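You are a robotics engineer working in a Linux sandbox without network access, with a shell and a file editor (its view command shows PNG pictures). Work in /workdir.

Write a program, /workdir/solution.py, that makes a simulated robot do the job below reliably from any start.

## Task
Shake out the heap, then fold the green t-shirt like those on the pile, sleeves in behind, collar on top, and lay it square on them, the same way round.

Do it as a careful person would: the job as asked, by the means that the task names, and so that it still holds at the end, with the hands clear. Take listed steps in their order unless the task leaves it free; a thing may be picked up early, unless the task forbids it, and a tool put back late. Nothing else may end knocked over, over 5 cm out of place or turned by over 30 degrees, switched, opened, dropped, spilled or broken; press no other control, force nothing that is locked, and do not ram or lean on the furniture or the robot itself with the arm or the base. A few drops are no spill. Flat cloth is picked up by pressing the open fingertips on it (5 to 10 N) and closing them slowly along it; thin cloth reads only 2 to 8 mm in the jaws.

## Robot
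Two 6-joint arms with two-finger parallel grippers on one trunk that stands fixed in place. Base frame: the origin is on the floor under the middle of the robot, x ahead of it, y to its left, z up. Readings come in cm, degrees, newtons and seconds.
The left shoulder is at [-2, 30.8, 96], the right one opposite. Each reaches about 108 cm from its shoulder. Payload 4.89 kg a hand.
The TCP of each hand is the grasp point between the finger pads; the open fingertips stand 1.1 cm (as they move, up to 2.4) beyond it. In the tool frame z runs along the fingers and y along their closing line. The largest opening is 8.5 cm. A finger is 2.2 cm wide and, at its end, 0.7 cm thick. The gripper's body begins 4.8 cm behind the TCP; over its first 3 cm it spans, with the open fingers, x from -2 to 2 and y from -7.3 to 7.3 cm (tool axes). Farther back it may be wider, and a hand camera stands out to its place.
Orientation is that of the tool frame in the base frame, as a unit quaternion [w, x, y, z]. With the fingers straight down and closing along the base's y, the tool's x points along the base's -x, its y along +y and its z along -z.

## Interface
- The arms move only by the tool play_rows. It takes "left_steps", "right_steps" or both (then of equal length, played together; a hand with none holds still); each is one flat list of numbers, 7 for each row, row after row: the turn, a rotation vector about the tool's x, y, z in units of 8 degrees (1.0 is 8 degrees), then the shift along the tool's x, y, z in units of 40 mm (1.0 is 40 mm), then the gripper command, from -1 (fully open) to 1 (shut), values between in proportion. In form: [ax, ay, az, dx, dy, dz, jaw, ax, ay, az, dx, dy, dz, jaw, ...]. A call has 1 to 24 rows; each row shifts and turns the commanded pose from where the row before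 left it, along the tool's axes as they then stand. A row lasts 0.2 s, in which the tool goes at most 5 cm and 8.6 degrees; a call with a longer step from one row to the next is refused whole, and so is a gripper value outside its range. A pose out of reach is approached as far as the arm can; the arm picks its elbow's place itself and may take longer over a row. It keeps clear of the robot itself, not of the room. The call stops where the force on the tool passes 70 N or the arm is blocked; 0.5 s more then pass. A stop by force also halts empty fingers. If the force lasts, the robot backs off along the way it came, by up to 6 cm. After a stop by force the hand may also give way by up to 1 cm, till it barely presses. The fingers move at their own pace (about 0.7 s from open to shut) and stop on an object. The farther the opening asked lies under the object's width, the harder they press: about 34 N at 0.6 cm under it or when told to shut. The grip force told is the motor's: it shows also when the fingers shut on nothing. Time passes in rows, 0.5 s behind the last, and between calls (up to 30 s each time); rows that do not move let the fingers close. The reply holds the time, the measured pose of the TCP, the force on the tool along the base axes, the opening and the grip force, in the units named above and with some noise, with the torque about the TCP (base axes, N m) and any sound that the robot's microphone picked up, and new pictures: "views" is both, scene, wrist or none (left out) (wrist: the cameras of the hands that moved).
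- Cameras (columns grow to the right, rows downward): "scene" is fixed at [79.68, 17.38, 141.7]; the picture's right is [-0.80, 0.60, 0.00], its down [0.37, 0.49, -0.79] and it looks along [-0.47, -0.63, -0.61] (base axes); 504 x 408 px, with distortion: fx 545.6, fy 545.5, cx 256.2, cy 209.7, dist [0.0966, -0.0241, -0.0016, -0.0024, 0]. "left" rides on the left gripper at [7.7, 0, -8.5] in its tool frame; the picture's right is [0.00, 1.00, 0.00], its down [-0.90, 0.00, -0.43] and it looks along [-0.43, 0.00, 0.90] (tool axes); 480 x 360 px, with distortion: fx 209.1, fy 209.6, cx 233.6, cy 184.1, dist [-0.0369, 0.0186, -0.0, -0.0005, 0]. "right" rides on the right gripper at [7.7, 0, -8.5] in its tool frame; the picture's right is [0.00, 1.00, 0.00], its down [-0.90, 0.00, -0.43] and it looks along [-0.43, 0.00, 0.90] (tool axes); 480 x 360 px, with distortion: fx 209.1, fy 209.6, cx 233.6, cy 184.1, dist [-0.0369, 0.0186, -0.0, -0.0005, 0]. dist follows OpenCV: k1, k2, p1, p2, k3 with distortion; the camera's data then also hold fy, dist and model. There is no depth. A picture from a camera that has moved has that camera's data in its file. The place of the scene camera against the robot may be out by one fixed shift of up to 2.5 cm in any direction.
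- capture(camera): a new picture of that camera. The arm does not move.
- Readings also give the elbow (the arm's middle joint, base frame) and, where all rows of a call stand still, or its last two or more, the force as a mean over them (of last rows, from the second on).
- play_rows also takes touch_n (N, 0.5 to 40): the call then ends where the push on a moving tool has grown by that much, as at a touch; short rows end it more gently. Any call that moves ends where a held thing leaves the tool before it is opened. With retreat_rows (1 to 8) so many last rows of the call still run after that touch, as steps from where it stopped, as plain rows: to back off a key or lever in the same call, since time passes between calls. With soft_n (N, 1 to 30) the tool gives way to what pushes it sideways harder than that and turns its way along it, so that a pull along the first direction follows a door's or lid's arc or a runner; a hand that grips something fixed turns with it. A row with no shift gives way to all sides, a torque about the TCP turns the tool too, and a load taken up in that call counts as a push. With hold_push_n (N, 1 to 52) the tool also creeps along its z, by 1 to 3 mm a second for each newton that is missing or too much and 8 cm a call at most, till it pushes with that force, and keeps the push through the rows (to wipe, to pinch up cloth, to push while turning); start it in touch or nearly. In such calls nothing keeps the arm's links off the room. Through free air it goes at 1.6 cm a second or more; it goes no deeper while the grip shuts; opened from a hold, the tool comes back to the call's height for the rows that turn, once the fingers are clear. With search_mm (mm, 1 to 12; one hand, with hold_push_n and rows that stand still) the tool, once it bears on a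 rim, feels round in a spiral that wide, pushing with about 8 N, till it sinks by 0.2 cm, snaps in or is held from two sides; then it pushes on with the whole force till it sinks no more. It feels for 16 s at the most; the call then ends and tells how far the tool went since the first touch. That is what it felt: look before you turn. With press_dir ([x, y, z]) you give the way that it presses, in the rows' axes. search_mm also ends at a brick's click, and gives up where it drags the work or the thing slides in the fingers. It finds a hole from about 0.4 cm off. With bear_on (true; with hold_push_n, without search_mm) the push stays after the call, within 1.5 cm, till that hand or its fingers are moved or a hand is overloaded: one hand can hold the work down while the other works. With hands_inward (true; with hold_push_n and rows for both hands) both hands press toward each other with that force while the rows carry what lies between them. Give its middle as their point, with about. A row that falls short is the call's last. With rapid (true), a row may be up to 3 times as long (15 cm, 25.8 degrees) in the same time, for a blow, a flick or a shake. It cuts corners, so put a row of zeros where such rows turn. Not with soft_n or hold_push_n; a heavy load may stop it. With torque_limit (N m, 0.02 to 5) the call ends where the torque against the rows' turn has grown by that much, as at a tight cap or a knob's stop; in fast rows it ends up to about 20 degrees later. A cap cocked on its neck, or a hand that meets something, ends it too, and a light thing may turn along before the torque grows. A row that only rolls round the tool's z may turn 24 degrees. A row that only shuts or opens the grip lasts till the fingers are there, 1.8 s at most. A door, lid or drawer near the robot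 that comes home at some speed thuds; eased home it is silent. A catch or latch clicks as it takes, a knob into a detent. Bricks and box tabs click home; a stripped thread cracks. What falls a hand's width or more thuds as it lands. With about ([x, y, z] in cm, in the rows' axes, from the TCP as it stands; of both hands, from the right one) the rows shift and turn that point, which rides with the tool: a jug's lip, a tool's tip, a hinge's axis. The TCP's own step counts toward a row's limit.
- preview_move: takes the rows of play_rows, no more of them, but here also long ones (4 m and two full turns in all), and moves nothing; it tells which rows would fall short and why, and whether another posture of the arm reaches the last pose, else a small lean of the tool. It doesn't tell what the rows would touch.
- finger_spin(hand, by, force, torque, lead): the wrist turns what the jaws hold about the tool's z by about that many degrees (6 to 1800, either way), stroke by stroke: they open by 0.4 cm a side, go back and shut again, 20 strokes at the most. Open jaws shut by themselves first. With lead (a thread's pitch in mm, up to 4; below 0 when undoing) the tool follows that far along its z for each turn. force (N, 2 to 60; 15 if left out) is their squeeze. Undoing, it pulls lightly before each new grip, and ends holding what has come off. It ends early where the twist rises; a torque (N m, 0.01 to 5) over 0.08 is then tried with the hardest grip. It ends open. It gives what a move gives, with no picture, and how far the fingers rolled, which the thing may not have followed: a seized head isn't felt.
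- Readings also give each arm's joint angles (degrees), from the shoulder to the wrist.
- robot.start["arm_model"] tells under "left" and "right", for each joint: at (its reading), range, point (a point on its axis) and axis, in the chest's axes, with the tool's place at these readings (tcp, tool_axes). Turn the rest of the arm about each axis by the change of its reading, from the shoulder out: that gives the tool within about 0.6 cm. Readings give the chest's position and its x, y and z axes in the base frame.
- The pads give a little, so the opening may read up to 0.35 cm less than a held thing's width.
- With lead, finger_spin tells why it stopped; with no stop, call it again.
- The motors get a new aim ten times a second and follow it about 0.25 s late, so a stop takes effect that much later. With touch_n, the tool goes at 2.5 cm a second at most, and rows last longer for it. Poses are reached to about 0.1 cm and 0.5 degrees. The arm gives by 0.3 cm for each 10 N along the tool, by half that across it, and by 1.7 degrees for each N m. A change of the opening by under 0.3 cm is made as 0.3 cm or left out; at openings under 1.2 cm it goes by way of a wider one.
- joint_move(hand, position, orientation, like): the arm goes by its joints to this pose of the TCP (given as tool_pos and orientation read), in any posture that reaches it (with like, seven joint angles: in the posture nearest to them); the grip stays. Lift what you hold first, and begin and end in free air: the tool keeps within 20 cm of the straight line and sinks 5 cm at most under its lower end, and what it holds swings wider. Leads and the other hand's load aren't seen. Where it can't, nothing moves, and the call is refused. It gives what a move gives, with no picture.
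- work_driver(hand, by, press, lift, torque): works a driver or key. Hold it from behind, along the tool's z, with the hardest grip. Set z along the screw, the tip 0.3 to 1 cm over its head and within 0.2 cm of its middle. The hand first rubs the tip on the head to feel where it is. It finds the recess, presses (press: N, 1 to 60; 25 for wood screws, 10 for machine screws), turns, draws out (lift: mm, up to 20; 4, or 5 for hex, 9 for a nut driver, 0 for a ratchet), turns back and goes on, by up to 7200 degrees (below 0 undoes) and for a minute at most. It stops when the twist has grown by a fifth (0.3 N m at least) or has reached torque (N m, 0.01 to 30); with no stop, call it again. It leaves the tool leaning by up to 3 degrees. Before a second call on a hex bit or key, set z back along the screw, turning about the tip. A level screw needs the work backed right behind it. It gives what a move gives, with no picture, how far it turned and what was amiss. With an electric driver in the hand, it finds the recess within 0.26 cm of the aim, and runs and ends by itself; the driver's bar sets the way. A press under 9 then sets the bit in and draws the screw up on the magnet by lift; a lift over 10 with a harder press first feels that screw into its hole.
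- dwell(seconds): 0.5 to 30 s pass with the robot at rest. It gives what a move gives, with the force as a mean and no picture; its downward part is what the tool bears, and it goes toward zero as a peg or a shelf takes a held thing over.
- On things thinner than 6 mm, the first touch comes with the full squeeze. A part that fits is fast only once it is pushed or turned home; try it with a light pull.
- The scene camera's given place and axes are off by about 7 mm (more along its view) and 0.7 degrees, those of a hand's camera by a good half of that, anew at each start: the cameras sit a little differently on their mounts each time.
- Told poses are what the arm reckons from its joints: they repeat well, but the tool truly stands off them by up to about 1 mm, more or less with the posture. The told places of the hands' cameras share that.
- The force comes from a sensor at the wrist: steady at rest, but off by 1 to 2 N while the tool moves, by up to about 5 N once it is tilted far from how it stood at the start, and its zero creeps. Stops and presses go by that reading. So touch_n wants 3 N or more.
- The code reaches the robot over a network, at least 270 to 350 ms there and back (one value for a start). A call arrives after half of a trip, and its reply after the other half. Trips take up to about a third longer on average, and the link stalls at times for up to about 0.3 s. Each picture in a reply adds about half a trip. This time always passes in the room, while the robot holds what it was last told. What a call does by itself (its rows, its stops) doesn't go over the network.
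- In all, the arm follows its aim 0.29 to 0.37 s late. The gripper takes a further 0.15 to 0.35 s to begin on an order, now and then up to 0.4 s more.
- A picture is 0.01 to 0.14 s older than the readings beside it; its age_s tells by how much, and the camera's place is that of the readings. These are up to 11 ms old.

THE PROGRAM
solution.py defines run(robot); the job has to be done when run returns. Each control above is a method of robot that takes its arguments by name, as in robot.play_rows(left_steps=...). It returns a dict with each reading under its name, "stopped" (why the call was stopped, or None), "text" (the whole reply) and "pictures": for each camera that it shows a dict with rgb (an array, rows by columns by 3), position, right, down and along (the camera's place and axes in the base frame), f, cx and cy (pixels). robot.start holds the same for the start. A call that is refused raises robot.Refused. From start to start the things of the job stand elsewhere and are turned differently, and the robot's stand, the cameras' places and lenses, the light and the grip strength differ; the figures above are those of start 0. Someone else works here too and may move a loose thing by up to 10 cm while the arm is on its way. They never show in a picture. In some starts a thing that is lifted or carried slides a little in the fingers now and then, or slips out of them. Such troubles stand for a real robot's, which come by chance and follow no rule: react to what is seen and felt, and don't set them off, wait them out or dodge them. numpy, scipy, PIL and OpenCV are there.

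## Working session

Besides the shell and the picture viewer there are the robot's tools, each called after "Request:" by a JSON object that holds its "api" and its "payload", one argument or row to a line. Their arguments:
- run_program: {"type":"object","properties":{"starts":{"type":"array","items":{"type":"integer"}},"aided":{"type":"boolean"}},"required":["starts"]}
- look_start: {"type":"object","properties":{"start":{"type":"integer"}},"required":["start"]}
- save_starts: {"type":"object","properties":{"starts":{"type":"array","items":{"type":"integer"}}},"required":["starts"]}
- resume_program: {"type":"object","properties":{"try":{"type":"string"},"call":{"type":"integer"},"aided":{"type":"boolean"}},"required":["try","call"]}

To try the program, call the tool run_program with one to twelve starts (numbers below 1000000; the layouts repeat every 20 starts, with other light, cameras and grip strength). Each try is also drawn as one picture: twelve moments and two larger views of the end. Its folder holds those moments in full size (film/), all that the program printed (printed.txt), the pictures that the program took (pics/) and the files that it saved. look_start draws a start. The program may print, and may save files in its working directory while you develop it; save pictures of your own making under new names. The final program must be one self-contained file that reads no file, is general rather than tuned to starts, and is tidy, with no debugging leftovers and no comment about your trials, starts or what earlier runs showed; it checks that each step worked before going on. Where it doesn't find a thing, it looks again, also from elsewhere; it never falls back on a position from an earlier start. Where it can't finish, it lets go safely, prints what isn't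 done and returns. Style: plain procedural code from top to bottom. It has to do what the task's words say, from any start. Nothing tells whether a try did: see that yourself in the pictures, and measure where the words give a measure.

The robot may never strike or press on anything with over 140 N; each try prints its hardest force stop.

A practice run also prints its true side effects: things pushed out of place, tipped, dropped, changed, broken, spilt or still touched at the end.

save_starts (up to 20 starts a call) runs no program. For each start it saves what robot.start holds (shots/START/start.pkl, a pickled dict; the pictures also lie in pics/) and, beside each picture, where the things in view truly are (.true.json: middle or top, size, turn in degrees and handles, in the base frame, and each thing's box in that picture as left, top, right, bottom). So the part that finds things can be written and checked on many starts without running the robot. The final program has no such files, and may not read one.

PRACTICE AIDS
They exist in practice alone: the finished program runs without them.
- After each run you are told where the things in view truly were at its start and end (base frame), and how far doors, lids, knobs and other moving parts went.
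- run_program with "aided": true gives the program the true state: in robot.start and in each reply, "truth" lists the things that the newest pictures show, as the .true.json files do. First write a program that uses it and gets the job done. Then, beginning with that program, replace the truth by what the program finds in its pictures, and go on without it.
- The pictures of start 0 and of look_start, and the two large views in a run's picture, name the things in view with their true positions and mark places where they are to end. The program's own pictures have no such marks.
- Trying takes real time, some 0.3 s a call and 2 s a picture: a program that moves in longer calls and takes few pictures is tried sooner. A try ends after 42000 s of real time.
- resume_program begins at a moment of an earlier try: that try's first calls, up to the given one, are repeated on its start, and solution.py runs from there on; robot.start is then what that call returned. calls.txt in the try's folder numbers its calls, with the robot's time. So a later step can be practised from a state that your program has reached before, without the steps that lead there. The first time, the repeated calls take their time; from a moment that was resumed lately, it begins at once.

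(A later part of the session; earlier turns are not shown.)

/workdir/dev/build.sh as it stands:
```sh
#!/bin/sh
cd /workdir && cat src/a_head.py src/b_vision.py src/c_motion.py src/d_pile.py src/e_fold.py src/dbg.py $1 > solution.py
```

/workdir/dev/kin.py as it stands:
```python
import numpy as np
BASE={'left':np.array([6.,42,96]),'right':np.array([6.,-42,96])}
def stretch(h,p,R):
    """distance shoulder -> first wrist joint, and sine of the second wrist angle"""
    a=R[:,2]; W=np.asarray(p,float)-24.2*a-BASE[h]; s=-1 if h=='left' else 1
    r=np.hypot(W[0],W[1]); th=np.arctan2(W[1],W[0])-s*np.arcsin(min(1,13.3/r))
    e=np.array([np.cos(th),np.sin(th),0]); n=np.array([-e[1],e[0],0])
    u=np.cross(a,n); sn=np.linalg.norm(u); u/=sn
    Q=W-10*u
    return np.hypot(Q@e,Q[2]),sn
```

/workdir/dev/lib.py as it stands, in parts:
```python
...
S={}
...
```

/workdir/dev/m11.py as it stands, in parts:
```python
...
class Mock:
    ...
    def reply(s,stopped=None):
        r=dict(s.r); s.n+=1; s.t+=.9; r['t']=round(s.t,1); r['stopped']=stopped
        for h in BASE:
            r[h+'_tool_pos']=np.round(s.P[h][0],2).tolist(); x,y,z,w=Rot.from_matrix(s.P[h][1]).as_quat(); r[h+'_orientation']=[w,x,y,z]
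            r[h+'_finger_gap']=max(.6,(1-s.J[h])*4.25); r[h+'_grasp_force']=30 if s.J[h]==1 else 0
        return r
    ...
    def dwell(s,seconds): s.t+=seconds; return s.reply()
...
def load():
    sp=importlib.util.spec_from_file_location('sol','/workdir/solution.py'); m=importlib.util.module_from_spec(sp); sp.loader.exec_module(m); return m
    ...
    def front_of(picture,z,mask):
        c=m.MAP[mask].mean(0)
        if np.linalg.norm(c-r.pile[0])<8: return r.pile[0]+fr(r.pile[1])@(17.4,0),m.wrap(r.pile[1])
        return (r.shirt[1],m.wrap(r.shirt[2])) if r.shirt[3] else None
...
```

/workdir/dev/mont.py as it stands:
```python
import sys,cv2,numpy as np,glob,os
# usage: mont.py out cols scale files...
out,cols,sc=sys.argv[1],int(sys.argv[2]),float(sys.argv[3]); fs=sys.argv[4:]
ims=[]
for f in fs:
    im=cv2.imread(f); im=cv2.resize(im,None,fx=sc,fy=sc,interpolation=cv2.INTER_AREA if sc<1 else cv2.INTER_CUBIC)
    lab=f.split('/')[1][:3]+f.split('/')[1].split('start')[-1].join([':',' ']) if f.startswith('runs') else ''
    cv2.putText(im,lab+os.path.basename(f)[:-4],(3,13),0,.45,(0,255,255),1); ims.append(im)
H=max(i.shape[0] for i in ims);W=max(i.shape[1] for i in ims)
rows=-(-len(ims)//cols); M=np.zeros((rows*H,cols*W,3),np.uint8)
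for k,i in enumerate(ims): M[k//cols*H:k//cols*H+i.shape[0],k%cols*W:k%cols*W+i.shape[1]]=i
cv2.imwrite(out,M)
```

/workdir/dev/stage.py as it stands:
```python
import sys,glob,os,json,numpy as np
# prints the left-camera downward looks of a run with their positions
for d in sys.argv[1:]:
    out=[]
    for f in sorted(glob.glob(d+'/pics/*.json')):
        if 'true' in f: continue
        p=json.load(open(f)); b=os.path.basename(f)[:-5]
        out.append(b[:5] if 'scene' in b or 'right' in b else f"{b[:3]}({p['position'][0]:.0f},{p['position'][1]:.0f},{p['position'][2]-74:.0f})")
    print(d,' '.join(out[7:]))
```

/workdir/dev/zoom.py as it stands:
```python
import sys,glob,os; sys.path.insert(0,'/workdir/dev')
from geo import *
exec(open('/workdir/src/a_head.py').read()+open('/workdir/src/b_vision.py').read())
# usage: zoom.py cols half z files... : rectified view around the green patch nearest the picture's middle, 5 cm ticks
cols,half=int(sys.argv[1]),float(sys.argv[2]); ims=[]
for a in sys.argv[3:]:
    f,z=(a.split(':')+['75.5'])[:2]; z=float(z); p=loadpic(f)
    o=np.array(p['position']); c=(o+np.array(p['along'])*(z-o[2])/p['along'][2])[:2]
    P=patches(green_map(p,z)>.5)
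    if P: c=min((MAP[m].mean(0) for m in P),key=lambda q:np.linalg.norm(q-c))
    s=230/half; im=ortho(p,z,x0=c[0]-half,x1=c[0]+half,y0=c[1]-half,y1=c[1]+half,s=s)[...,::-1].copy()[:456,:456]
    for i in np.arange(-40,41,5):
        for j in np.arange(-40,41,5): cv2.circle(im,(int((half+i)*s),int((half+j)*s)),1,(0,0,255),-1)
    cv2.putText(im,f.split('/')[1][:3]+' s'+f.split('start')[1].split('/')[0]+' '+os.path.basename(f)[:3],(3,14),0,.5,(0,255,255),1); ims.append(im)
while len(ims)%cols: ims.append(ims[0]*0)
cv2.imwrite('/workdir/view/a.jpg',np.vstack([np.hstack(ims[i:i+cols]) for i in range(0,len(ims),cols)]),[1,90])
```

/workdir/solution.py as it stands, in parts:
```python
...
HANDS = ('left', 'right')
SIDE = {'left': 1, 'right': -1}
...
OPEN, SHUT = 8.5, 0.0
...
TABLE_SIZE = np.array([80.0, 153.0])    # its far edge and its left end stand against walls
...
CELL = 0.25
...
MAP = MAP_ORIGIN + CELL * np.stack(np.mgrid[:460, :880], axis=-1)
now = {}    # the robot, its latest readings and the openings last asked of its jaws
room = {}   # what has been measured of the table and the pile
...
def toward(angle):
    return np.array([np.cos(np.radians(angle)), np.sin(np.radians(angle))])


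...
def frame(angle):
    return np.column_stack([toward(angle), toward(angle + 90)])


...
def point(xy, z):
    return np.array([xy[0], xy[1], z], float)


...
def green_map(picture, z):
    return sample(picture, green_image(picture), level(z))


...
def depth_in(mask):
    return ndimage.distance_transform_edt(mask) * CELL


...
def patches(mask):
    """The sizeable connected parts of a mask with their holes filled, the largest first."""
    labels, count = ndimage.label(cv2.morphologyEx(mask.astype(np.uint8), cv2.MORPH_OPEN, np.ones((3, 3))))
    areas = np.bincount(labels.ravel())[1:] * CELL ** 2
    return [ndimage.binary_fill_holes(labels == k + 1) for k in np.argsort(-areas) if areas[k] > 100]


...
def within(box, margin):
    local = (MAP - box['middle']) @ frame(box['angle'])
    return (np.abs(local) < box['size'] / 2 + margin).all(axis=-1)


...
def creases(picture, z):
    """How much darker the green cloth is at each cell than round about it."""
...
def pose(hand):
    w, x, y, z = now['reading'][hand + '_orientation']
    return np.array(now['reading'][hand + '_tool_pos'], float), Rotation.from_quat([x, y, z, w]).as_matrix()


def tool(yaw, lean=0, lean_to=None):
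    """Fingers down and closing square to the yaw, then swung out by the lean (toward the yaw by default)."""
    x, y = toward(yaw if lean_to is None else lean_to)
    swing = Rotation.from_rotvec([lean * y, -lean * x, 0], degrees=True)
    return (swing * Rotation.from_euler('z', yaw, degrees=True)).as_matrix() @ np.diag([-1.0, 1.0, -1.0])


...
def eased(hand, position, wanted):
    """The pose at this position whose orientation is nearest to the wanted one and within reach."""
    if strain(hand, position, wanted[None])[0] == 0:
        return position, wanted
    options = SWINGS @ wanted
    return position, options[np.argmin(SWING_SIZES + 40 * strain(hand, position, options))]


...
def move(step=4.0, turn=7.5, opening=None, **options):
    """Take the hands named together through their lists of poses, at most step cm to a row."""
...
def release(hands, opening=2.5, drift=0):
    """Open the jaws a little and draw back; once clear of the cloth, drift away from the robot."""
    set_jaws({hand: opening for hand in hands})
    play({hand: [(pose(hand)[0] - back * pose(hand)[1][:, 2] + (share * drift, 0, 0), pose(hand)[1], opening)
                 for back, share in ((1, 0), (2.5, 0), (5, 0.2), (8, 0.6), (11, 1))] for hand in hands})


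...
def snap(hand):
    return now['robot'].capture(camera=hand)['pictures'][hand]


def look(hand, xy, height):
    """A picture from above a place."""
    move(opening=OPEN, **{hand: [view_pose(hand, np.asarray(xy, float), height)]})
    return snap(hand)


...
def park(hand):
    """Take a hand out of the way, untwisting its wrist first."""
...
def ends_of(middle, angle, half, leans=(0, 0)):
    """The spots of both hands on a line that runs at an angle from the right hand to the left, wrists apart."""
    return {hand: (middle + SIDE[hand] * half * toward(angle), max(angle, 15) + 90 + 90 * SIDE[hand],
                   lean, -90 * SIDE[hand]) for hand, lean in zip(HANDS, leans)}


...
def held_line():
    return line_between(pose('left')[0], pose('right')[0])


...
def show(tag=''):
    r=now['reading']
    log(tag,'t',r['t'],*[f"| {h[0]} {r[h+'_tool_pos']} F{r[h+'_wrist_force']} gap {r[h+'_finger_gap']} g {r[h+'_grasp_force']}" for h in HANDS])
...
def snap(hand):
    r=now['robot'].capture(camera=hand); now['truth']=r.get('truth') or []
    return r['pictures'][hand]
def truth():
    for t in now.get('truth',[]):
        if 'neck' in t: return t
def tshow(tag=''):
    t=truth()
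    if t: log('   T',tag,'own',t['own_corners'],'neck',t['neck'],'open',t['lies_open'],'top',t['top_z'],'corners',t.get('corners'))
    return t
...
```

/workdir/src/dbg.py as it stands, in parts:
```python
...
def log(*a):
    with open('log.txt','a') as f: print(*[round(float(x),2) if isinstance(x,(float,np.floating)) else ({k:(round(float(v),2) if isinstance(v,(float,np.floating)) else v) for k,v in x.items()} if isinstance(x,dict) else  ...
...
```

```bash
cd /workdir; cat runs/016_start29/log.txt | cut -c1-330 | tail -32; python3 dev/stage.py runs/016_start29 runs/016_start26; sed -n 98,125p runs/016_start29/calls.txt | cut -c1-200
```

```text
  pile {'middle': array([52.7 , 40.64]), 'angle': -88.05, 'size': array([34.99, 27.71]), 'fullness': 0.99} (array([53.29, 23.11]), np.float64(-88.36666332434713)) (np.float64(0.975), np.float64(0.225), np.float32(70.879776)) ([53.8, 40.2, 77.8], -89.0)
slack t 320.4 | l [39.62, 16.08, 76.88] F[0.0, -0.2, 5.8] gap 0.8 g 7.2 | r [35.9, -10.71, 76.81] F[-0.2, 2.2, 5.5] gap 0.44 g 21.9
pinched t 329.0 | l [39.61, 16.06, 76.97] F[-0.1, 0.0, 2.7] gap 0.72 g 10.6 | r [35.91, -10.71, 76.81] F[-0.4, 2.0, 5.5] gap 0.44 g 21.7
pinched t 339.9 | l [39.62, 16.07, 77.0] F[-0.4, -0.1, 2.0] gap 0.72 g 10.8 | r [35.91, -9.18, 76.83] F[0.5, 1.4, 8.2] gap 0.76 g 18.2
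over t 350.4 | l [47.09, 56.01, 134.34] F[0.5, -0.6, -0.6] gap 0.72 g 9.9 | r [47.9, 29.76, 134.35] F[-1.4, 0.0, -1.1] gap 0.76 g 17.8
   T over own [[47.9, 30.1, 93.4], [48.4, 32.2, 131.8], [44.1, 35.1, 116.1], [49.4, 35.2, 87.2]] neck [47.6, 28.0, 120.9] open 0.08 top 136.1 corners [[46.2, 57.7, 132.5], [47.6, 25.6, 132.0], [55.0, 29.0, 108.3], [47.7, 57.7, 130.2]]
laid t 359.7 | l [40.3, 56.02, 82.62] F[0.3, 0.4, 0.2] gap 0.72 g 9.6 | r [41.29, 29.44, 82.63] F[0.7, 0.4, 0.6] gap 0.72 g 17.7
   T stacked own [[55.3, 30.8, 79.0], [42.3, 30.7, 79.6], [56.1, 36.4, 80.6], [50.0, 34.4, 78.9]] neck [53.9, 25.0, 79.0] open 0.28 top 84.0 corners [[39.1, 57.9, 80.8], [39.6, 24.5, 81.3], [69.9, 30.4, 80.1], [64.0, 58.0, 81.3]]
STACK None (np.float64(0.675), np.float64(0.425), np.float32(62.878426)) ([53.8, 40.2, 77.8], -89.0)
MISHAP the collar does not show on top of the folded shirt t 377.6 | l [52.69, 70.51, 108.93] F[0.3, 0.0, -0.7] gap 8.51 g 0.1 | r [48.02, -35.7, 115.78] F[-0.3, 0.1, -0.1] gap 8.51 g 0.0
   T  own [[55.3, 30.8, 79.0], [42.3, 30.7, 79.6], [56.1, 36.4, 80.6], [50.0, 34.4, 78.9]] neck [53.9, 25.0, 79.0] open 0.28 top 84.0 corners [[39.1, 57.9, 80.8], [39.6, 24.5, 81.3], [69.9, 30.4, 80.1], [64.0, 58.0, 81.3]]
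PUSH from [ 52.7   40.64 -88.05] to [45.23 55.62 11.5 ] via [ 45  74 -20]
down t 389.2 | l [63.15, 17.56, 75.31] F[0.2, 0.1, 0.5] gap 8.51 g 0.1 | r [48.02, -35.71, 115.77] F[-0.2, -0.3, -0.3] gap 8.51 g 0.1
pushed t 398.2 | l [67.05, 76.11, 75.22] F[5.0, -5.2, 2.4] gap 8.61 g 0.1 | r [48.02, -35.73, 115.77] F[-0.3, 0.6, 0.8] gap 8.51 g 0.1
  pile {'middle': array([41.57, 73.58]), 'angle': -16.68, 'size': array([36.6 , 30.66]), 'fullness': 0.98} None (np.float64(0.7), np.float64(0.275), np.float32(67.67515)) ([44.4, 74.4, 77.8], -19.0)
PUSH from [ 41.57  73.58 -16.68] to [45.23 55.62 11.5 ] via [45.23 55.62 11.5 ]
down t 414.8 | l [34.63, 96.55, 75.4] F[0.3, 0.3, -0.7] gap 8.51 g 0.0 | r [47.95, -35.7, 115.74] F[-0.8, 0.4, 0.5] gap 8.51 g 0.1
pushed t 420.6 | l [29.17, 69.19, 75.32] F[-0.7, 5.9, -1.3] gap 8.51 g 0.0 | r [47.95, -35.69, 115.74] F[-0.5, 0.8, 0.4] gap 8.51 g 0.0
  pile {'middle': array([48.77, 56.45]), 'angle': 22.34, 'size': array([36.02, 30.61]), 'fullness': 0.98} None (np.float64(0.5), np.float64(0.275), np.float32(70.28348)) ([50.5, 58.1, 77.8], 20.0)
PUSH from [48.77 56.45 22.34] to [45.23 55.62 11.5 ] via [44.23 54.62 14.5 ]
down t 435.1 | l [74.12, 56.35, 75.34] F[-0.3, -0.2, 0.1] gap 8.51 g 0.0 | r [47.97, -35.7, 115.74] F[-0.8, 0.1, -0.6] gap 8.51 g 0.1
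pushed t 438.7 | l [66.07, 50.33, 75.31] F[4.5, 1.9, 0.5] gap 8.51 g 0.1 | r [47.98, -35.7, 115.73] F[-1.0, 0.2, -0.4] gap 8.51 g 0.1
  pile {'middle': array([41.46, 53.97]), 'angle': 14.43, 'size': array([36.57, 30.66]), 'fullness': 0.98} None (np.float64(0.725), np.float64(0.2), np.float32(67.49627)) ([43.7, 55.5, 77.8], 12.0)
PUSH from [41.46 53.97 14.43] to [45.23 55.62 11.5 ] via [45 47  0]
down t 452.4 | l [45.73, 75.65, 75.43] F[0.3, 0.8, 0.7] gap 8.51 g 0.0 | r [47.97, -35.7, 115.74] F[-0.4, 0.2, -0.2] gap 8.51 g 0.1
pushed t 456.0 | l [54.57, 63.55, 75.39] F[-3.5, 6.9, 1.4] gap 8.51 g 0.1 | r [47.97, -35.69, 115.74] F[-0.5, 0.1, -0.5] gap 8.51 g 0.1
  pile {'middle': array([45.25, 45.46]), 'angle': 0.39, 'size': array([36.33, 30.42]), 'fullness': 0.98} None (np.float64(0.6), np.float64(0.375), np.float32(68.94168)) ([47.6, 46.8, 77.8], -2.0)
PUSH from [45.25 45.46  0.39] to [45.23 55.62 11.5 ] via [45.23 55.62 11.5 ]
down t 471.4 | l [49.97, 25.53, 75.32] F[0.8, -1.0, 0.6] gap 8.51 g 0.0 | r [47.97, -35.7, 115.74] F[0.1, -0.1, 0.2] gap 8.51 g 0.1
pushed t 475.0 | l [52.89, 40.3, 75.3] F[1.8, -6.2, -0.3] gap 8.51 g 0.1 | r [47.97, -35.71, 115.73] F[0.0, -0.1, 0.4] gap 8.51 g 0.0
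  pile {'middle': array([44.83, 54.82]), 'angle': 12.79, 'size': array([36.35, 30.66]), 'fullness': 0.98} None (np.float64(0.675), np.float64(0.325), np.float32(68.39211)) ([47.0, 56.3, 77.8], 10.0)
END t 484.5 | l [47.98, 61.95, 115.99] F[-0.3, -0.2, -0.3] gap 8.51 g 0.1 | r [47.98, -35.67, 115.74] F[-0.2, 0.4, 0.5] gap 8.51 g 0.0
runs/016_start29 017(45,54,54) 029(45,83,54) 039(54,44,54) 049(52,66,54) 051(46,-1,64) 054(60,2,40) 064_r 067_r 069_r 083(54,10,58) 099(53,16,66) 113_s 122(53,-3,56) 124(51,67,54) 132(52,40,54) 147_s 155(53,41,56) 157(53,71,28) 159_s 168(45,74,54) 175(45,56,54) 182(44,54,54) 188(45,47,54) 195(45,56,54)
runs/016_start26 017(59,65,54) 030(57,59,54) 038(69,53,54) 047(52,77,54) 050(53,9,64) 052(70,11,40) 063_r 065_r 068_r 079(54,21,58) 094(57,25,66) 104_s 113(53,2,56) 116(52,78,54) 123(52,43,54) 137_s 145(52,44,56) 147(52,73,28) 149_s 157(54,20,54) 165(58,66,54) 172(58,66,54)
98 292.1 s play_rows
99 297.9 s play_rows
100 300.6 s play_rows
101 304.2 s play_rows
102 304.6 s capture
103 308.4 s play_rows
104 312.2 s play_rows
105 320.4 s play_rows
106 323.1 s play_rows
107 329.0 s play_rows
108 331.9 s play_rows
109 333.9 s play_rows
110 335.8 s play_rows
111 339.9 s play_rows
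112 344.9 s play_rows
113 348.6 s play_rows
114 350.4 s dwell
115 350.8 s capture
116 356.8 s play_rows
117 359.7 s play_rows
118 361.3 s play_rows
119 363.2 s play_rows
120 367.8 s play_rows
121 371.4 s play_rows
122 371.7 s capture
123 375.2 s play_rows
124 375.5 s capture
125 377.6 s play_rows
```

```bash
cd /workdir; python3 dev/mont.py view/a.jpg 2 1.5 runs/016_start29/pics/147_scene.png runs/016_start26/pics/137_scene.png; ls runs/016_start29 runs/016_start29/film; python3 dev/zoom.py 4 30 runs/016_start29/pics/122_left.png:75 runs/016_start29/pics/155_left.png:81 runs/016_start26/pics/113_left.png:75 runs/016_start26/pics/145_left.png:81; cp view/a.jpg view/b.jpg; python3 dev/mont.py view/a.jpg 2 1.5 runs/016_start29/pics/147_scene.png runs/016_start26/pics/137_scene.png
```

```text
runs/016_start29:
calls.txt
film
film.png
log.txt
pics
printed.txt
solution.py

runs/016_start29/film:
00_0s.png
01_33s.png
02_60s.png
03_86s.png
04_116s.png
05_152s.png
06_187s.png
07_232s.png
08_288s.png
09_351s.png
10_398s.png
11_485s.png
```

View /workdir/view/b.jpg

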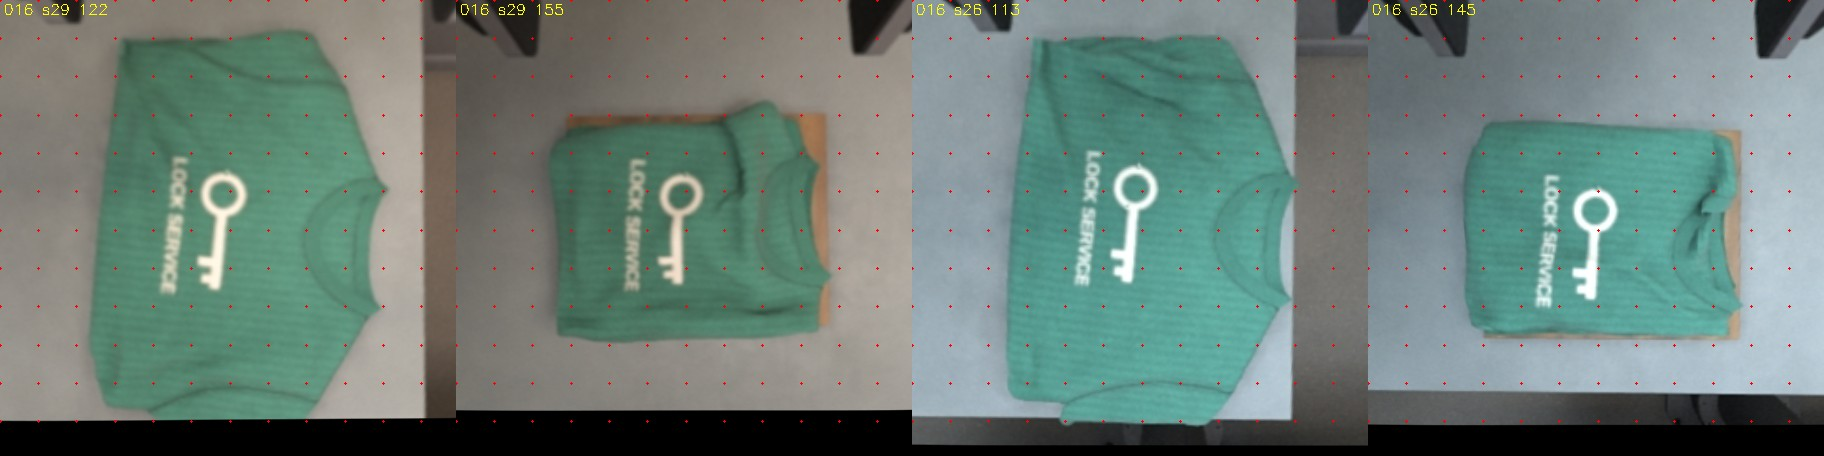

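View /workdir/view/a.jpg

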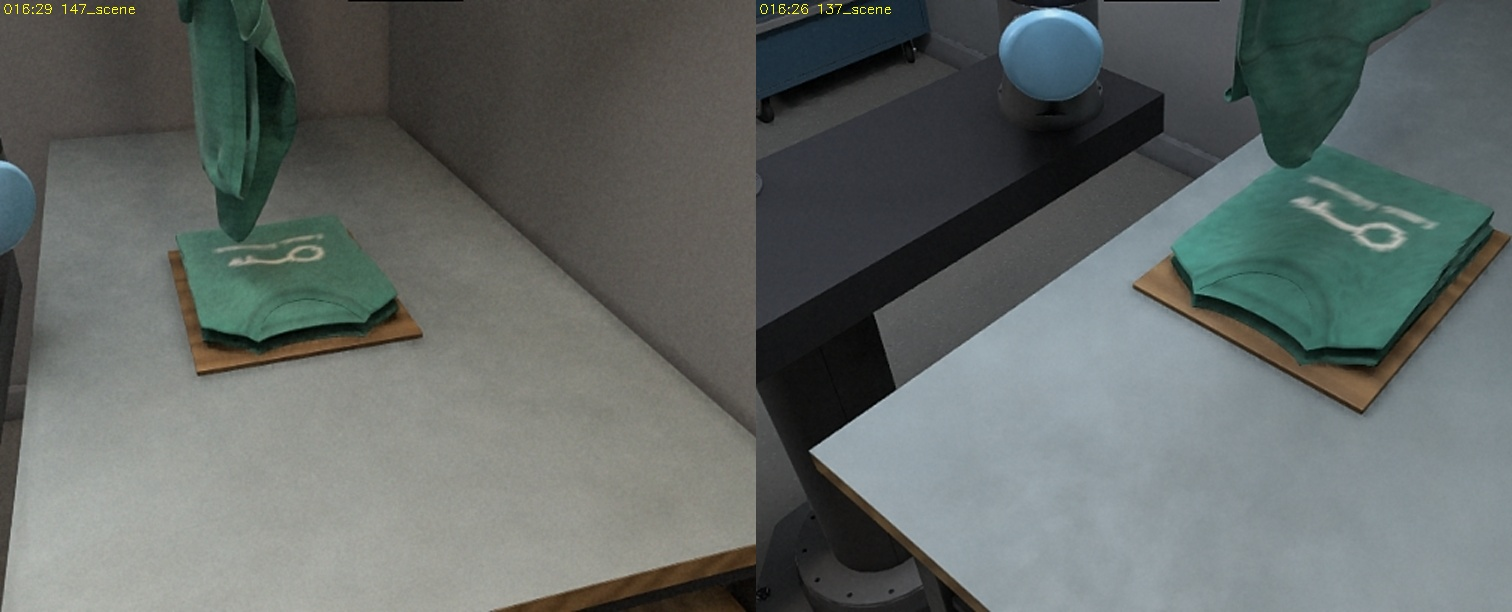

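```bash
cd /workdir; cat > dev/h1.py <<'E'
import sys,re,ast,numpy as np,glob
np.set_printoptions(precision=1,suppress=True,linewidth=200)
for d in sys.argv[1:]:
    L=open(d+'/log.txt').read().split('\n')
    for i,l in enumerate(L):
        if l.startswith('over') and 'T over' in L[i+1]:
            P=[np.array(ast.literal_eval(x)) for x in re.findall(r'[lr] (\[[^\]]*\])',l)]
            g=re.findall(r'gap ([\d.]+)',l)
            t=L[i+1]; own=np.array(ast.literal_eval(re.search(r'own (\[\[.*?\]\])',t).group(1))); neck=np.array(ast.literal_eval(re.search(r'neck (\[.*?\])',t).group(1))); C=np.array(ast.literal_eval(re.search(r'corners (\[\[.*?\]\])',t).group(1)))
            e=P[0]-P[1]; w=np.linalg.norm(e); e/=w; n=np.array([e[1],-e[0],0]); F=np.array([n,-e,[0,0,-1]])
            f=lambda q:(q-P[1])@F.T
            print(d[5:],'w %.1f'%w,g,'H2',f(own[0]),'H1',f(own[1]),'S1',f(own[2]),'S2',f(own[3]),'neck',f(neck),'fwd',f(C[np.argmax(f(C)[:,0])]))
E
python3 dev/h1.py runs/015* runs/016*
```

```text
015_start0 w 27.2 ['0.72', '0.39'] H2 [-0.5  1.9 40. ] H1 [-0.8 -2.2  7.6] S1 [-4.2 -9.3 18.6] S2 [ 4.6 -8.3 48.7] neck [ 0.2 -3.6 13.5] fwd [  4.1 -27.   38.5]
015_start1 w 27.4 ['0.32', '0.36'] H2 [ -0.1 -23.3  52.4] H1 [ -5.2 -26.1  34.2] S1 [ -2.9 -11.9  21.9] S2 [ 2.4 -9.5 49.2] neck [ 1.1  2.6 13.7] fwd [  2.5 -34.4  40.8]
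015_start11 w 26.8 ['0.56', '0.36'] H2 [-0.1  1.6 40.8] H1 [-0.1  0.5  6.1] S1 [-5.1 -5.5 16.4] S2 [  3.7 -12.3  50.4] neck [ 0.4 -4.1 16.2] fwd [  6.4 -27.2  37.5]
015_start12 w 28.5 ['0.65', '0.65'] H2 [ 2.5  2.8 39.7] H1 [ 0.3 -2.1  6.8] S1 [ -3.3 -10.1  18. ] S2 [ 2.3 -7.9 49.7] neck [ 3.8  2.9 14. ] fwd [  5.  -26.3  35.2]
015_start13 w 24.6 ['0.47', '0.4'] H2 [ -1.1 -16.2  47.6] H1 [ -3.6 -16.9  31.3] S1 [-0.4 -4.  18.3] S2 [  2.1 -14.1  49.5] neck [ 2.   2.3 17. ] fwd [  6.5 -31.2  35.7]
015_start14 w 30.7 ['0.32', '0.32'] H2 [-3.1  2.3 41.3] H1 [-1.1 -2.2  3.2] S1 [ -2.4 -20.1  19.5] S2 [ 3.6 -9.5 50.5] neck [ 2.9 -1.3 13.7] fwd [ 6.   0.2 20.9]
015_start16 w 30.2 ['0.53', '0.44'] H2 [ 4.7  0.9 33. ] H1 [-2.  -2.  12.5] S1 [ -4.1 -15.5  22.3] S2 [ 0.3 -5.2 42.9] neck [ 4.7 -2.3  7.8] fwd [ 7.1 -0.3 15. ]
015_start19 w 26.3 ['0.69', '0.71'] H2 [-2.8 -0.6 41.7] H1 [-1.2  0.9  7.1] S1 [-3.8 -6.1 17.5] S2 [  3.9 -11.7  48.5] neck [ 0.4 -2.8 15.1] fwd [  5.4 -28.5  37. ]
015_start3 w 24.0 ['0.43', '0.53'] H2 [-2.2 -5.8 42.6] H1 [-2.8  1.7  8.7] S1 [-0.6 -2.4 10.5] S2 [  1.7 -19.2  49.4] neck [ 1.5 -0.2 19.3] fwd [ 10.  -23.7  32.7]
015_start6 w 27.6 ['0.35', '0.64'] H2 [ 0.7  1.9 39.6] H1 [-2.2 -0.7  6.4] S1 [ -2.2 -11.5  18.8] S2 [ 1.7 -7.3 48.1] neck [ 3.1  2.9 12.9] fwd [  6.  -25.7  36. ]
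015_start8 w 27.7 ['0.6', '0.53'] H2 [ 2.   3.6 38. ] H1 [-0.2 -2.7  5.3] S1 [ -3.6 -12.   17.7] S2 [-0.2 -2.8 48. ] neck [ 4.8  1.7 11.7] fwd [ 7.7  2.8 19. ]
015_start9 w 28.7 ['0.64', '0.41'] H2 [ 2.4  4.7 33.5] H1 [-2.2 -1.1 10.1] S1 [ -4.1 -13.4  20.1] S2 [ 5.6 -9.  45.4] neck [ 2.  -1.7 10.5] fwd [ 2.4  4.7 33.5]
016_start20 w 28.4 ['0.67', '0.67'] H2 [-0.3 -3.2 41.6] H1 [ 0.4 -0.   6.6] S1 [-3.3 -8.4 19. ] S2 [  1.5 -10.7  48.2] neck [ 2.7  3.  13.2] fwd [  5.1 -30.1  34. ]
016_start21 w 28.4 ['0.44', '0.72'] H2 [-1.9 -0.6 39.6] H1 [-0.3 -2.   8.3] S1 [-3.7 -9.5 21.7] S2 [ 1.4 -7.3 46.7] neck [ 2.1  4.3 11.4] fwd [  4.3 -28.8  36.7]
016_start26 w 29.6 ['0.57', '0.49'] H2 [-4.  -4.4 38.7] H1 [-0.3 -3.7 10.9] S1 [-4.4 -9.3 22.9] S2 [ 0.1 -8.1 46. ] neck [ 3.   2.8 10.4] fwd [  5.7 -29.5  34.5]
016_start28 w 28.2 ['0.51', '0.68'] H2 [-2.   0.7 37.3] H1 [-0.  -1.6 11.4] S1 [-3.6 -8.9 22.5] S2 [ 3.5 -8.5 47.1] neck [-1.   2.7 11.6] fwd [  4.1 -28.7  35.5]
016_start29 w 26.3 ['0.72', '0.76'] H2 [ 0.  -0.4 40.9] H1 [ 0.6 -2.4  2.5] S1 [-3.6 -5.5 18.2] S2 [ 1.7 -5.4 47.1] neck [-0.4  1.7 13.4] fwd [ 7.1  1.  26. ]
016_start31 w 27.8 ['0.7', '0.61'] H2 [ 1.  -3.8 38.7] H1 [-1.2 -3.   5.1] S1 [-4.2 -5.3 19.2] S2 [ 0.9 -7.1 45.5] neck [-1.2  1.2 11.5] fwd [  5.  -28.   33.1]
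016_start32 w 29.1 ['0.44', '0.48'] H2 [-1.4 -0.  39.8] H1 [ 0.1 -1.6 10.1] S1 [ -3.9 -11.3  22.1] S2 [ 2.5 -7.  48. ] neck [ 0.6  4.  12. ] fwd [  3.  -29.3  37.5]
016_start33 w 28.5 ['0.48', '0.6'] H2 [-0.5 -2.3 41. ] H1 [ 0.5 -2.6  7.8] S1 [ -5.1 -10.2  20.9] S2 [ 1.6 -8.7 47.6] neck [ 3.4  2.1 11.8] fwd [ 4.6  4.3 19.3]
016_start34 w 31.0 ['0.53', '0.49'] H2 [-6.6 -8.  39.7] H1 [-0.8 -2.8 10.4] S1 [ -3.5 -11.7  21.6] S2 [  2.4 -11.6  48.7] neck [-0.2  1.7 13.6] fwd [  6.2 -31.3  35.3]
016_start36 w 30.4 ['0.68', '0.6'] H2 [-1.6  2.9 34.6] H1 [-1.7 -2.3 14.6] S1 [ -3.7 -16.1  24.9] S2 [ 2.2 -4.7 43.4] neck [1.2 1.5 6.9] fwd [  0.3 -32.1   1.8]
016_start39 w 28.3 ['0.64', '0.52'] H2 [-4.4 -7.6 38.4] H1 [ 0.7 -3.2  8.2] S1 [-2.2 -7.4 20.2] S2 [ 2.9 -9.7 46.8] neck [-2.4  1.3 12.3] fwd [  6.4 -28.3  34. ]
```

```bash
cd /workdir; for s in 015_start8 015_start16 016_start26; do echo == $s; grep -B6 -A6 '^over' runs/$s/log.txt | cut -c1-260; grep SURVEY runs/$s/log.txt | cut -c1-400; grep -n dwell runs/$s/calls.txt | tail -1; done; grep SURVEY runs/016_start29/log.txt | cut -c1-500
```

```text
== 015_start8
PUSH from [ 50.56  84.07 -89.29] to [ 50.57  50.86 -90.  ] via [ 50.57  50.86 -90.  ]
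pushed t 266.1 | l [50.65, 70.67, 75.72] F[-0.9, 5.4, -0.2] gap 8.52 g 0.1 | r [47.98, -34.92, 116.11] F[0.4, 0.0, 0.2] gap 2.47 g 0.1
  pile {'middle': array([50.68, 51.36]), 'angle': -88.63, 'size': array([34.76, 27.65]), 'fullness': 0.99} ([51.0, 50.9, 77.8], -89.0)
slack t 289.2 | l [39.94, 26.97, 76.88] F[0.1, -1.3, 8.3] gap 0.77 g 8.7 | r [39.87, -0.12, 76.75] F[1.4, 1.3, 6.7] gap 0.65 g 8.8
pinched t 293.6 | l [39.97, 26.98, 76.99] F[-0.3, -0.3, 0.9] gap 0.6 g 33.6 | r [39.86, -0.09, 76.91] F[0.3, 0.0, 1.3] gap 0.53 g 33.7
  short right [ 60.45   0.09 132.48] [ 59.86  -0.17 133.2 ]
over t 304.9 | l [43.32, 66.96, 133.17] F[-1.5, -0.8, 0.1] gap 0.6 g 34.3 | r [44.1, 39.23, 133.24] F[0.8, -0.4, 0.4] gap 0.53 g 33.6
   T over own [[46.2, 35.6, 95.2], [43.8, 41.9, 127.9], [40.2, 51.1, 115.5], [43.8, 41.9, 85.2]] neck [48.9, 37.6, 121.5] open 0.08 top 134.7 corners [[40.0, 67.6, 127.4], [43.8, 35.8, 96.6], [51.9, 36.6, 114.2], [44.4, 69.1, 128.5]]
laid t 314.6 | l [37.74, 66.98, 82.07] F[6.7, -1.5, 16.2] gap 0.6 g 33.7 | r [38.29, 39.15, 81.84] F[3.7, -0.5, 5.0] gap 0.53 g 33.9
   T stacked own [[58.6, 36.2, 79.0], [44.7, 40.2, 79.0], [52.8, 52.7, 80.1], [47.0, 41.9, 78.9]] neck [51.2, 38.1, 80.5] open 0.27 top 85.0 corners [[36.9, 69.9, 80.6], [36.8, 37.4, 80.0], [63.0, 35.9, 80.2], [62.5, 65.8, 80.6]]
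STACK {'middle': array([50.11, 52.11]), 'angle': -88.29, 'size': array([34.39, 29.32]), 'fullness': 0.95} rel [-0.76 -0.54] print [-4.57  1.73] 49.24
PUSH from [ 50.68  51.36 -88.63] to [54.53 65.65 -6.  ] via [  57.   20. -110.]
pushed t 347.9 | l [61.26, 39.64, 75.76] F[-1.1, 6.1, 0.4] gap 8.47 g 0.1 | r [48.09, -34.99, 115.99] F[0.2, -0.3, -0.1] gap 2.52 g 0.1
SURVEY {'table': 74.02, 'walls': array([107.72, 143.48]), 'pile': {'middle': array([54.53, 65.65]), 'angle': np.float64(-6.00294296555628), 'size': array([34.72, 27.75]), 'fullness': np.float64(0.9854670135415391)}, 'shirt': array([69.97, 10.48]), 'pile_top': 77.2, 'right_edge': -9.52, 'near_edge': 27.72, 'clear': 28.48, 'size': array([34.72, 27.75])}
105:105 304.9 s dwell
== 015_start16
PUSH from [ 54.91  77.7  -85.53] to [ 55.63  44.37 -90.  ] via [ 55.63  44.37 -90.  ]
pushed t 255.9 | l [56.94, 63.96, 75.94] F[0.1, 2.1, 1.6] gap 8.53 g 0.1 | r [48.03, -34.98, 116.07] F[-0.5, 0.3, 0.1] gap 2.52 g 0.0
  pile {'middle': array([56.19, 45.12]), 'angle': -88.16, 'size': array([34.76, 27.69]), 'fullness': 0.98} ([56.4, 44.6, 77.8], -89.0)
slack t 275.6 | l [43.99, 20.62, 76.92] F[0.2, -2.0, 5.5] gap 0.63 g 13.1 | r [46.21, -8.76, 76.8] F[0.0, 0.6, 7.4] gap 0.48 g 21.6
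slack t 284.3 | l [43.99, 20.6, 77.02] F[-0.3, -0.9, 1.6] gap 0.61 g 10.5 | r [46.21, -8.76, 76.8] F[0.1, 0.9, 7.8] gap 0.48 g 21.8
pinched t 292.0 | l [43.97, 20.59, 77.03] F[-0.6, -1.0, 1.3] gap 0.61 g 11.3 | r [46.21, -8.76, 76.8] F[0.0, 0.4, 7.6] gap 0.48 g 22.2
over t 302.4 | l [48.58, 63.11, 134.33] F[-0.2, -0.6, 0.0] gap 0.53 g 21.7 | r [49.54, 32.95, 134.08] F[-1.4, 0.0, -2.3] gap 0.44 g 21.6
   T over own [[54.3, 32.5, 101.1], [47.5, 35.0, 121.6], [44.9, 48.5, 111.8], [49.7, 38.5, 91.2]] neck [54.2, 35.5, 126.3] open 0.09 top 135.3 corners [[43.8, 65.0, 126.0], [46.4, 34.2, 101.1], [56.6, 33.6, 119.1], [49.5, 64.6, 130.1]]
laid t 312.1 | l [42.65, 62.93, 82.58] F[0.9, -0.7, 1.2] gap 0.57 g 21.4 | r [43.82, 32.65, 82.61] F[0.2, -0.2, 0.1] gap 0.44 g 21.9
   T stacked own [[71.8, 34.0, 78.8], [52.5, 35.3, 78.9], [61.7, 49.5, 78.9], [60.1, 38.7, 78.9]] neck [52.0, 33.2, 81.0] open 0.28 top 84.4 corners [[41.9, 65.1, 79.3], [43.4, 31.1, 79.7], [72.3, 34.5, 80.2], [68.1, 60.7, 81.2]]
STACK {'middle': array([55.96, 46.48]), 'angle': -87.78, 'size': array([35.76, 29.97]), 'fullness': 0.93} rel [-1.37 -0.19] print [-7.54 -1.71] 58.48
PUSH from [ 56.19  45.12 -88.16] to [ 64.51  61.51 -17.56] via [ 60.  89. -70.]
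pushed t 341.6 | l [64.32, 69.62, 75.89] F[0.2, -4.0, 0.8] gap 8.53 g 0.1 | r [48.25, -35.03, 115.85] F[-0.2, -0.4, 0.5] gap 2.52 g 0.1
SURVEY {'table': 73.97, 'walls': array([118.63, 137.71]), 'pile': {'middle': array([64.51, 61.51]), 'angle': np.float64(-17.562528026945554), 'size': array([34.74, 27.88]), 'fullness': np.float64(0.9812706504192303)}, 'shirt': array([70.63, -1.04]), 'pile_top': 78.2, 'right_edge': -15.29, 'near_edge': 38.63, 'clear': 16.96, 'size': array([34.74, 27.88])}
109:109 302.4 s dwell
== 016_start26
PUSH from [ 52.22  78.14 -89.2 ] to [ 52.    43.36 -90.  ] via [ 52.    43.36 -90.  ]
down t 257.7 | l [52.35, 101.22, 75.25] F[-0.5, 0.3, 0.3] gap 8.53 g 0.3 | r [47.99, -35.03, 115.95] F[0.2, 0.4, -0.3] gap 8.53 g 0.1
pushed t 263.5 | l [52.37, 63.04, 75.42] F[-0.5, 6.2, -0.9] gap 8.53 g 0.2 | r [48.01, -35.01, 115.97] F[0.3, 0.5, -0.2] gap 8.53 g 0.0
  pile {'middle': array([52.36, 43.55]), 'angle': -89.13, 'size': array([34.21, 27.25]), 'fullness': 0.99} (array([52.43, 26.27]), np.float64(-89.31818447807211)) (np.float64(0.925), np.float64(0.25), np.float32(52.254692)) ([52.1, 43.3, 77.8], -89.0)
pinched t 290.0 | l [43.79, 20.99, 76.92] F[0.4, -1.7, 5.9] gap 0.68 g 8.0 | r [39.73, -8.97, 76.8] F[-0.4, 0.5, 8.4] gap 0.43 g 33.7
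pinched t 301.9 | l [43.79, 21.0, 76.92] F[0.4, -1.1, 5.8] gap 0.68 g 7.9 | r [39.99, -7.45, 76.97] F[0.7, 1.6, 10.5] gap 0.49 g 33.6
over t 312.4 | l [45.33, 59.71, 134.6] F[0.0, -0.6, -1.1] gap 0.57 g 3.8 | r [45.76, 30.13, 134.69] F[-0.7, -1.2, -0.3] gap 0.49 g 33.2
   T over own [[41.7, 34.4, 96.0], [45.4, 33.8, 123.8], [41.2, 39.3, 111.8], [45.7, 38.1, 88.7]] neck [48.8, 27.3, 124.3] open 0.09 top 135.0 corners [[39.6, 58.9, 125.4], [45.7, 25.5, 129.9], [49.1, 24.9, 116.8], [51.0, 59.6, 100.2]]
laid t 321.7 | l [41.24, 59.66, 83.08] F[0.6, 0.0, 0.3] gap 0.57 g 4.2 | r [41.77, 30.09, 83.01] F[-0.1, -0.2, 1.3] gap 0.49 g 33.8
   T stacked own [[53.1, 34.7, 79.0], [49.4, 34.6, 79.4], [60.5, 39.8, 80.0], [49.7, 38.8, 78.9]] neck [50.2, 27.5, 79.0] open 0.28 top 83.2 corners [[39.8, 60.7, 80.7], [39.3, 27.5, 81.3], [65.5, 27.9, 79.9], [66.7, 59.1, 81.0]]
STACK None (np.float64(0.75), np.float64(0.275), np.float32(49.275745)) ([52.1, 43.3, 77.8], -89.0)
MISHAP the collar does not show on top of the folded shirt t 340.2 | l [52.32, 73.47, 108.98] F[-0.2, 0.4, -0.5] gap 8.53 g 0.1 | r [48.08, -34.87, 116.17] F[0.5, -0.1, 0.3] gap 8.53 g 0.1
   T  own [[53.1, 34.7, 79.0], [49.4, 34.6, 79.4], [60.5, 39.8, 80.0], [49.7, 38.8, 78.9]] neck [50.2, 27.5, 79.0] open 0.28 top 83.2 corners [[39.8, 60.7, 80.7], [39.3, 27.5, 81.3], [65.5, 27.9, 79.9], [66.7, 59.1, 81.0]]
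SURVEY {'table': 73.96, 'walls': array([108.38, 137.68]), 'right_edge': -15.32, 'loaded': False, 'pile': {'middle': array([58.41, 66.43]), 'angle': np.float64(-10.275909895639249), 'size': array([34.22, 27.35]), 'fullness': np.float64(0.9832748323754639)}, 'shirt': array([60.88,  2.93]), 'pile_top': 78.7, 'near_edge': 28.38, 'clear': 20.93, 'size': array([34.22, 27.35])}
104:104 312.4 s dwell
SURVEY {'table': 73.97, 'walls': array([ 97.13, 127.39]), 'right_edge': -25.61, 'loaded': False, 'pile': {'middle': array([45.23, 55.62]), 'angle': np.float64(11.503556159133858), 'size': array([34.82, 27.94]), 'fullness': np.float64(0.9835763959194666)}, 'shirt': array([50.38, -5.36]), 'pile_top': 78.24, 'near_edge': 17.13, 'clear': 12.64, 'size': array([34.82, 27.94])}
```

```bash
cd /workdir; grep -A45 '^def fold_sides' runs/015_start8/solution.py; python3 dev/stage.py runs/015_start8 runs/015_start16
```

```text
def fold_sides(shoulder, fold):
    """Lift the half-folded shirt by one side's fold line, so that this side hangs behind, and lay it
    on the pile in a Z, so that the other side ends up behind too."""
    move(left=[place('left', fold, 30, -90)])
    pinch_line(fold, shoulder, 5.5)
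    start, first, half = held_line()
    pile = room['pile']
    up, across = toward(pile['angle']), toward(pile['angle'] + 90)
    edge = pile['middle'] + up * (room['size'][0] / 2 - 5.8 - half) - across * (room['size'][1] / 2 - 1)
    last, base = pile['angle'] + 180, room['pile_top'] - room['table']
    away = toward(first - 90)
    carry([(start + 5 * away, first, 13), (start + 14 * away, first, 36), (start + 20 * away, first, base + 56)], half, 3.5, 15)
    half += 0.4
    carry([(edge + 6 * across, last, base + 56)], half, 3.5, 15)
    now['reading'] = now['robot'].dwell(seconds=1)
    show('over'); snap('scene'); tshow('over')    #DBG
    turn_at, shift = VAR['z']
    track = [(5 + shift, 53), (13 + shift, 48), (32 + shift, turn_at), (24 + shift, turn_at - 1), (7, 9), (0, 4.3)]
    carry([(edge + out * across, last, base + height) for out, height in track], half, 2.5, 15)
    show('laid')    #DBG
    release(HANDS)


def inspect():
    pile = room['pile']
    room['clear'] = room['right_edge']
    move(right=[park('right')])
    pictures = look(56, left=pile['middle'])
    green = green_maps(pictures, room['pile_top'] + 1.5)[0] > 0.5
    mask = patches(green & within(pile, 15))[0]
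    top = box_of(mask, pile['angle'])
    area, middle = print_on(pictures, room['pile_top'] + 2.5, mask)
    tshow('stacked'); log('STACK', top, 'rel', (top['middle'] - pile['middle']) @ frame(pile['angle']), 'print', (middle - pile['middle']) @ frame(pile['angle']), area)    #DBG
    look(28, left=pile['middle'] + (0, 30))    #DBG
    move(left=[place('left', pile['middle'] + (0, 30), 35, 0)])    #DBG


# debugging
np.set_printoptions(precision=2, suppress=True)
def log(*a):
    with open('log.txt','a') as f: print(*[round(float(x),2) if isinstance(x,(float,np.floating)) else ({k:(round(float(v),2) if isinstance(v,(float,np.floating)) else v) for k,v in x.items()} if isinstance(x,dict) else x) for x in a],file=f)
def show(tag=''):
    r=now['reading']
    log(tag,'t',r['t'],*[f"| {h[0]} {r[h+'_tool_pos']} F{r[h+'_wrist_force']} gap {r[h+'_finger_gap']} g {r[h+'_grasp_force']}" for h in HANDS])
_snap=snap
def snap(hand):
runs/015_start8 009(54,71,53) 012(55,49,53) 019(55,65,54) 028(69,58,54) 038(50,83,54) 042_r 046(76,20,40) 057_r 059_r 062_r 076(54,27,58) 096(57,30,66) 111_s 119(53,8,56) 126(50,51,54) 137_s 145(51,51,56) 147(51,81,28) 154(57,20,54) 161(55,66,54) 167(55,65,54)
runs/015_start16 009(64,66,53) 012(64,44,53) 018(64,60,54) 027(63,50,54) 034(67,58,54) 043(55,77,54) 047_r 051(73,11,40) 061_r 063_r 065_r 080(59,21,58) 097(58,27,66) 112_s 120(56,2,56) 128(56,44,54) 141_s 149(56,45,56) 151(56,75,28) 158(55,85,54) 164(65,69,54) 169(63,60,54) 175(64,63,54)
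```

```bash
cd /workdir; cat > dev/x_base.py <<'E'

STATES={351:dict(pile=(52.7,40.64,-88.05),top=78.24,near=17.13,right=-25.61,size=(34.82,27.94),out=None),
        313:dict(pile=(52.36,43.55,-89.13),top=78.7,near=28.38,right=-15.32,size=(34.22,27.35)),
        305:dict(pile=(50.68,51.36,-88.63),top=78.5,near=27.72,right=-9.52,size=(34.72,27.75)),
        303:dict(pile=(56.19,45.12,-88.16),top=78.2,near=38.63,right=-15.29,size=(34.74,27.88))}
def setup(robot):
    now.update(robot=robot, reading=robot.start, left=SHUT, right=SHUT)
    if 'left_tool_pos' not in robot.start: now['reading']=robot.dwell(seconds=0.5)
    t=now['reading']['t']; k=min(STATES,key=lambda k:abs(k-t)); S=STATES[k]; log('STATE',k,t)
    size=np.array(S['size'])
    room.update(table=74.0,pile_top=S['top'],near_edge=S['near'],right_edge=S['right'],walls=TABLE_SIZE+(S['near'],S['right']),size=size,loaded=True,clear=S['right'],
                pile={'middle':np.array(S['pile'][:2]),'angle':S['pile'][2],'size':size})
    mid,last,half=held_line(); pile=room['pile']; across=toward(pile['angle']+90)
    edge=mid-across*((mid-pile['middle'])@across+11.2)
    G.update(edge=edge,across=across,last=pile['angle']+180,half=half,base=S['top']-74,k=k)
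G={}
def rel(tag):
    snap('scene'); t=truth(); show(tag)
    if not t: log('   no truth'); return
    L,R=pose('left')[0],pose('right')[0]; F=np.array([[*G['across'],0],[*toward(G['last']+180),0],[0,0,-1]])
    f=lambda q:np.round((np.array(q)-R)@F.T,1); own=f(t['own_corners']); C=f(t['corners'])
    log('   R',tag,'H2',own[0],'S2',own[3],'neck',f(t['neck']),'fwd',C[np.argmax(C[:,0])])
def stance(out,height,twist=(0,0),tilt=0,wider=0,leans=(15,15),dy=0,ahead=0,pitch=(0,0)):
    P={}
    for i,(hand,(xy,yaw,lean,to)) in enumerate(ends_of(G['edge']+out*G['across']+dy*toward(G['last']),G['last'],(G['half']+wider/2)*np.cos(np.radians(tilt)),leans).items()):
        xy=xy-SIDE[hand]*ahead/2*G['across']
        R=Rotation.from_rotvec([0,-pitch[i],0],degrees=True).as_matrix()@tool(yaw+twist[i],lean,to)
        P[hand]=eased(hand,point(xy,74+G['base']+height-SIDE[hand]*G['half']*np.sin(np.radians(tilt))),R)
    return P
def go(*stances,step=2.5):
    move(step=step,turn=7,**{h:[s[h] for s in stances] for h in HANDS})
TURN=26.8; REACH=2*TURN+1.9
TRACK=[(REACH-52,52),(REACH-46,46),(REACH-TURN,TURN),(REACH-TURN-8,TURN-1),(6,8),(0,4.3)]
def finish():
    show('laid'); release(HANDS,drift=7); park('right')
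    pile,z=room['pile'],room['pile_top']+2
    picture=look('left',pile['middle'],56); found=patches((green_map(picture,z-1)>0.5)&within(pile,15)); front=found and front_of(picture,z,found[0]); tshow('stacked')
    local=(MAP[found[0]]-pile['middle'])@frame(pile['angle']); rough=((np.abs(creases(picture,z))>0.07)&(depth_in(found[0])>2.5)).sum()*CELL**2
    log('STACK neck',front and (front[0]-pile['middle'])@frame(pile['angle'])-(room['size'][0]/2,0),now.get('share'),'out',local.min(axis=0)+room['size']/2,local.max(axis=0)-room['size']/2,'rough',rough)
E
cat > dev/x1.py <<'E'
def run(robot):
    setup(robot); rel('over'); snap('right')
    for o,h in [(REACH-46,46),(REACH-36,36),(REACH-TURN,TURN),(REACH-TURN-8,TURN-1),(13,16),(6,8)]:
        go(stance(o,h)); rel(f'at {o:.0f} {h:.0f}'); snap('right')
    go(stance(12,20),stance(14,40),stance(REACH-52,56)); rel('again')
    o=REACH-52
    for tag,kw in (('tw+25',dict(twist=(0,25))),('tw-25',dict(twist=(0,-25))),('tw0',{}),('pitch+',dict(pitch=(0,25))),('pitch-',dict(pitch=(0,-25))),('p0',{}),('tilt20',dict(tilt=20)),('level',{}),('wide',dict(wider=1.2)),('w0',{})):
        go(stance(o,56,**kw)); now['reading']=robot.dwell(seconds=.5); rel(tag)
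E
cat dev/x_base.py dev/x1.py > /tmp/x.py; dev/build.sh /tmp/x.py; python3 -c "
import ast;ast.parse(open('/workdir/solution.py').read())"
cat > dev/mx.py <<'E'
import sys; sys.path.insert(0,'/workdir/dev')
import m11,os,numpy as np
os.chdir('/tmp'); open('log.txt','w')
m=m11.load(); r=m11.Mock(9,m); r.t=350.8; r.J={'left':1,'right':1}
r.P={'left':[np.array([47.09,56.01,134.34]),m.tool(272,15,-90)],'right':[np.array([47.9,29.76,134.35]),m.tool(92,15,90)]}; r.j6={'left':0,'right':0}
r.pile=[np.array([52.7,40.6]),-88]; r.start=r.reply(); r.start['pictures']=r.r['pictures']
m.run(r); print(r.t-351); print(open('log.txt').read()[-600:])
E
python3 dev/mx.py
```

```text
  start 9 [('go', 1094)] {'right far': ((87.5), [49.0, 30.0, 132.0])}
63.39999999999998
 F[0.0, 0.0, 0.0] gap 0.6 g 30
   no truth
tilt20 t 404.3 | l [44.51, 55.13, 129.75] F[0.0, 0.0, 0.0] gap 0.6 g 30 | r [45.34, 30.46, 138.73] F[0.0, 0.0, 0.0] gap 0.6 g 30
   no truth
level t 407.6 | l [44.47, 55.92, 134.24] F[0.0, 0.0, 0.0] gap 0.6 g 30 | r [45.37, 29.68, 134.24] F[0.0, 0.0, 0.0] gap 0.6 g 30
   no truth
wide t 410.7 | l [44.46, 56.52, 134.24] F[0.0, 0.0, 0.0] gap 0.6 g 30 | r [45.39, 29.07, 134.24] F[0.0, 0.0, 0.0] gap 0.6 g 30
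   no truth
w0 t 413.8 | l [44.47, 55.93, 134.24] F[0.0, 0.0, 0.0] gap 0.6 g 30 | r [45.37, 29.68, 134.24] F[0.0, 0.0, 0.0] gap 0.6 g 30
   no truth
```

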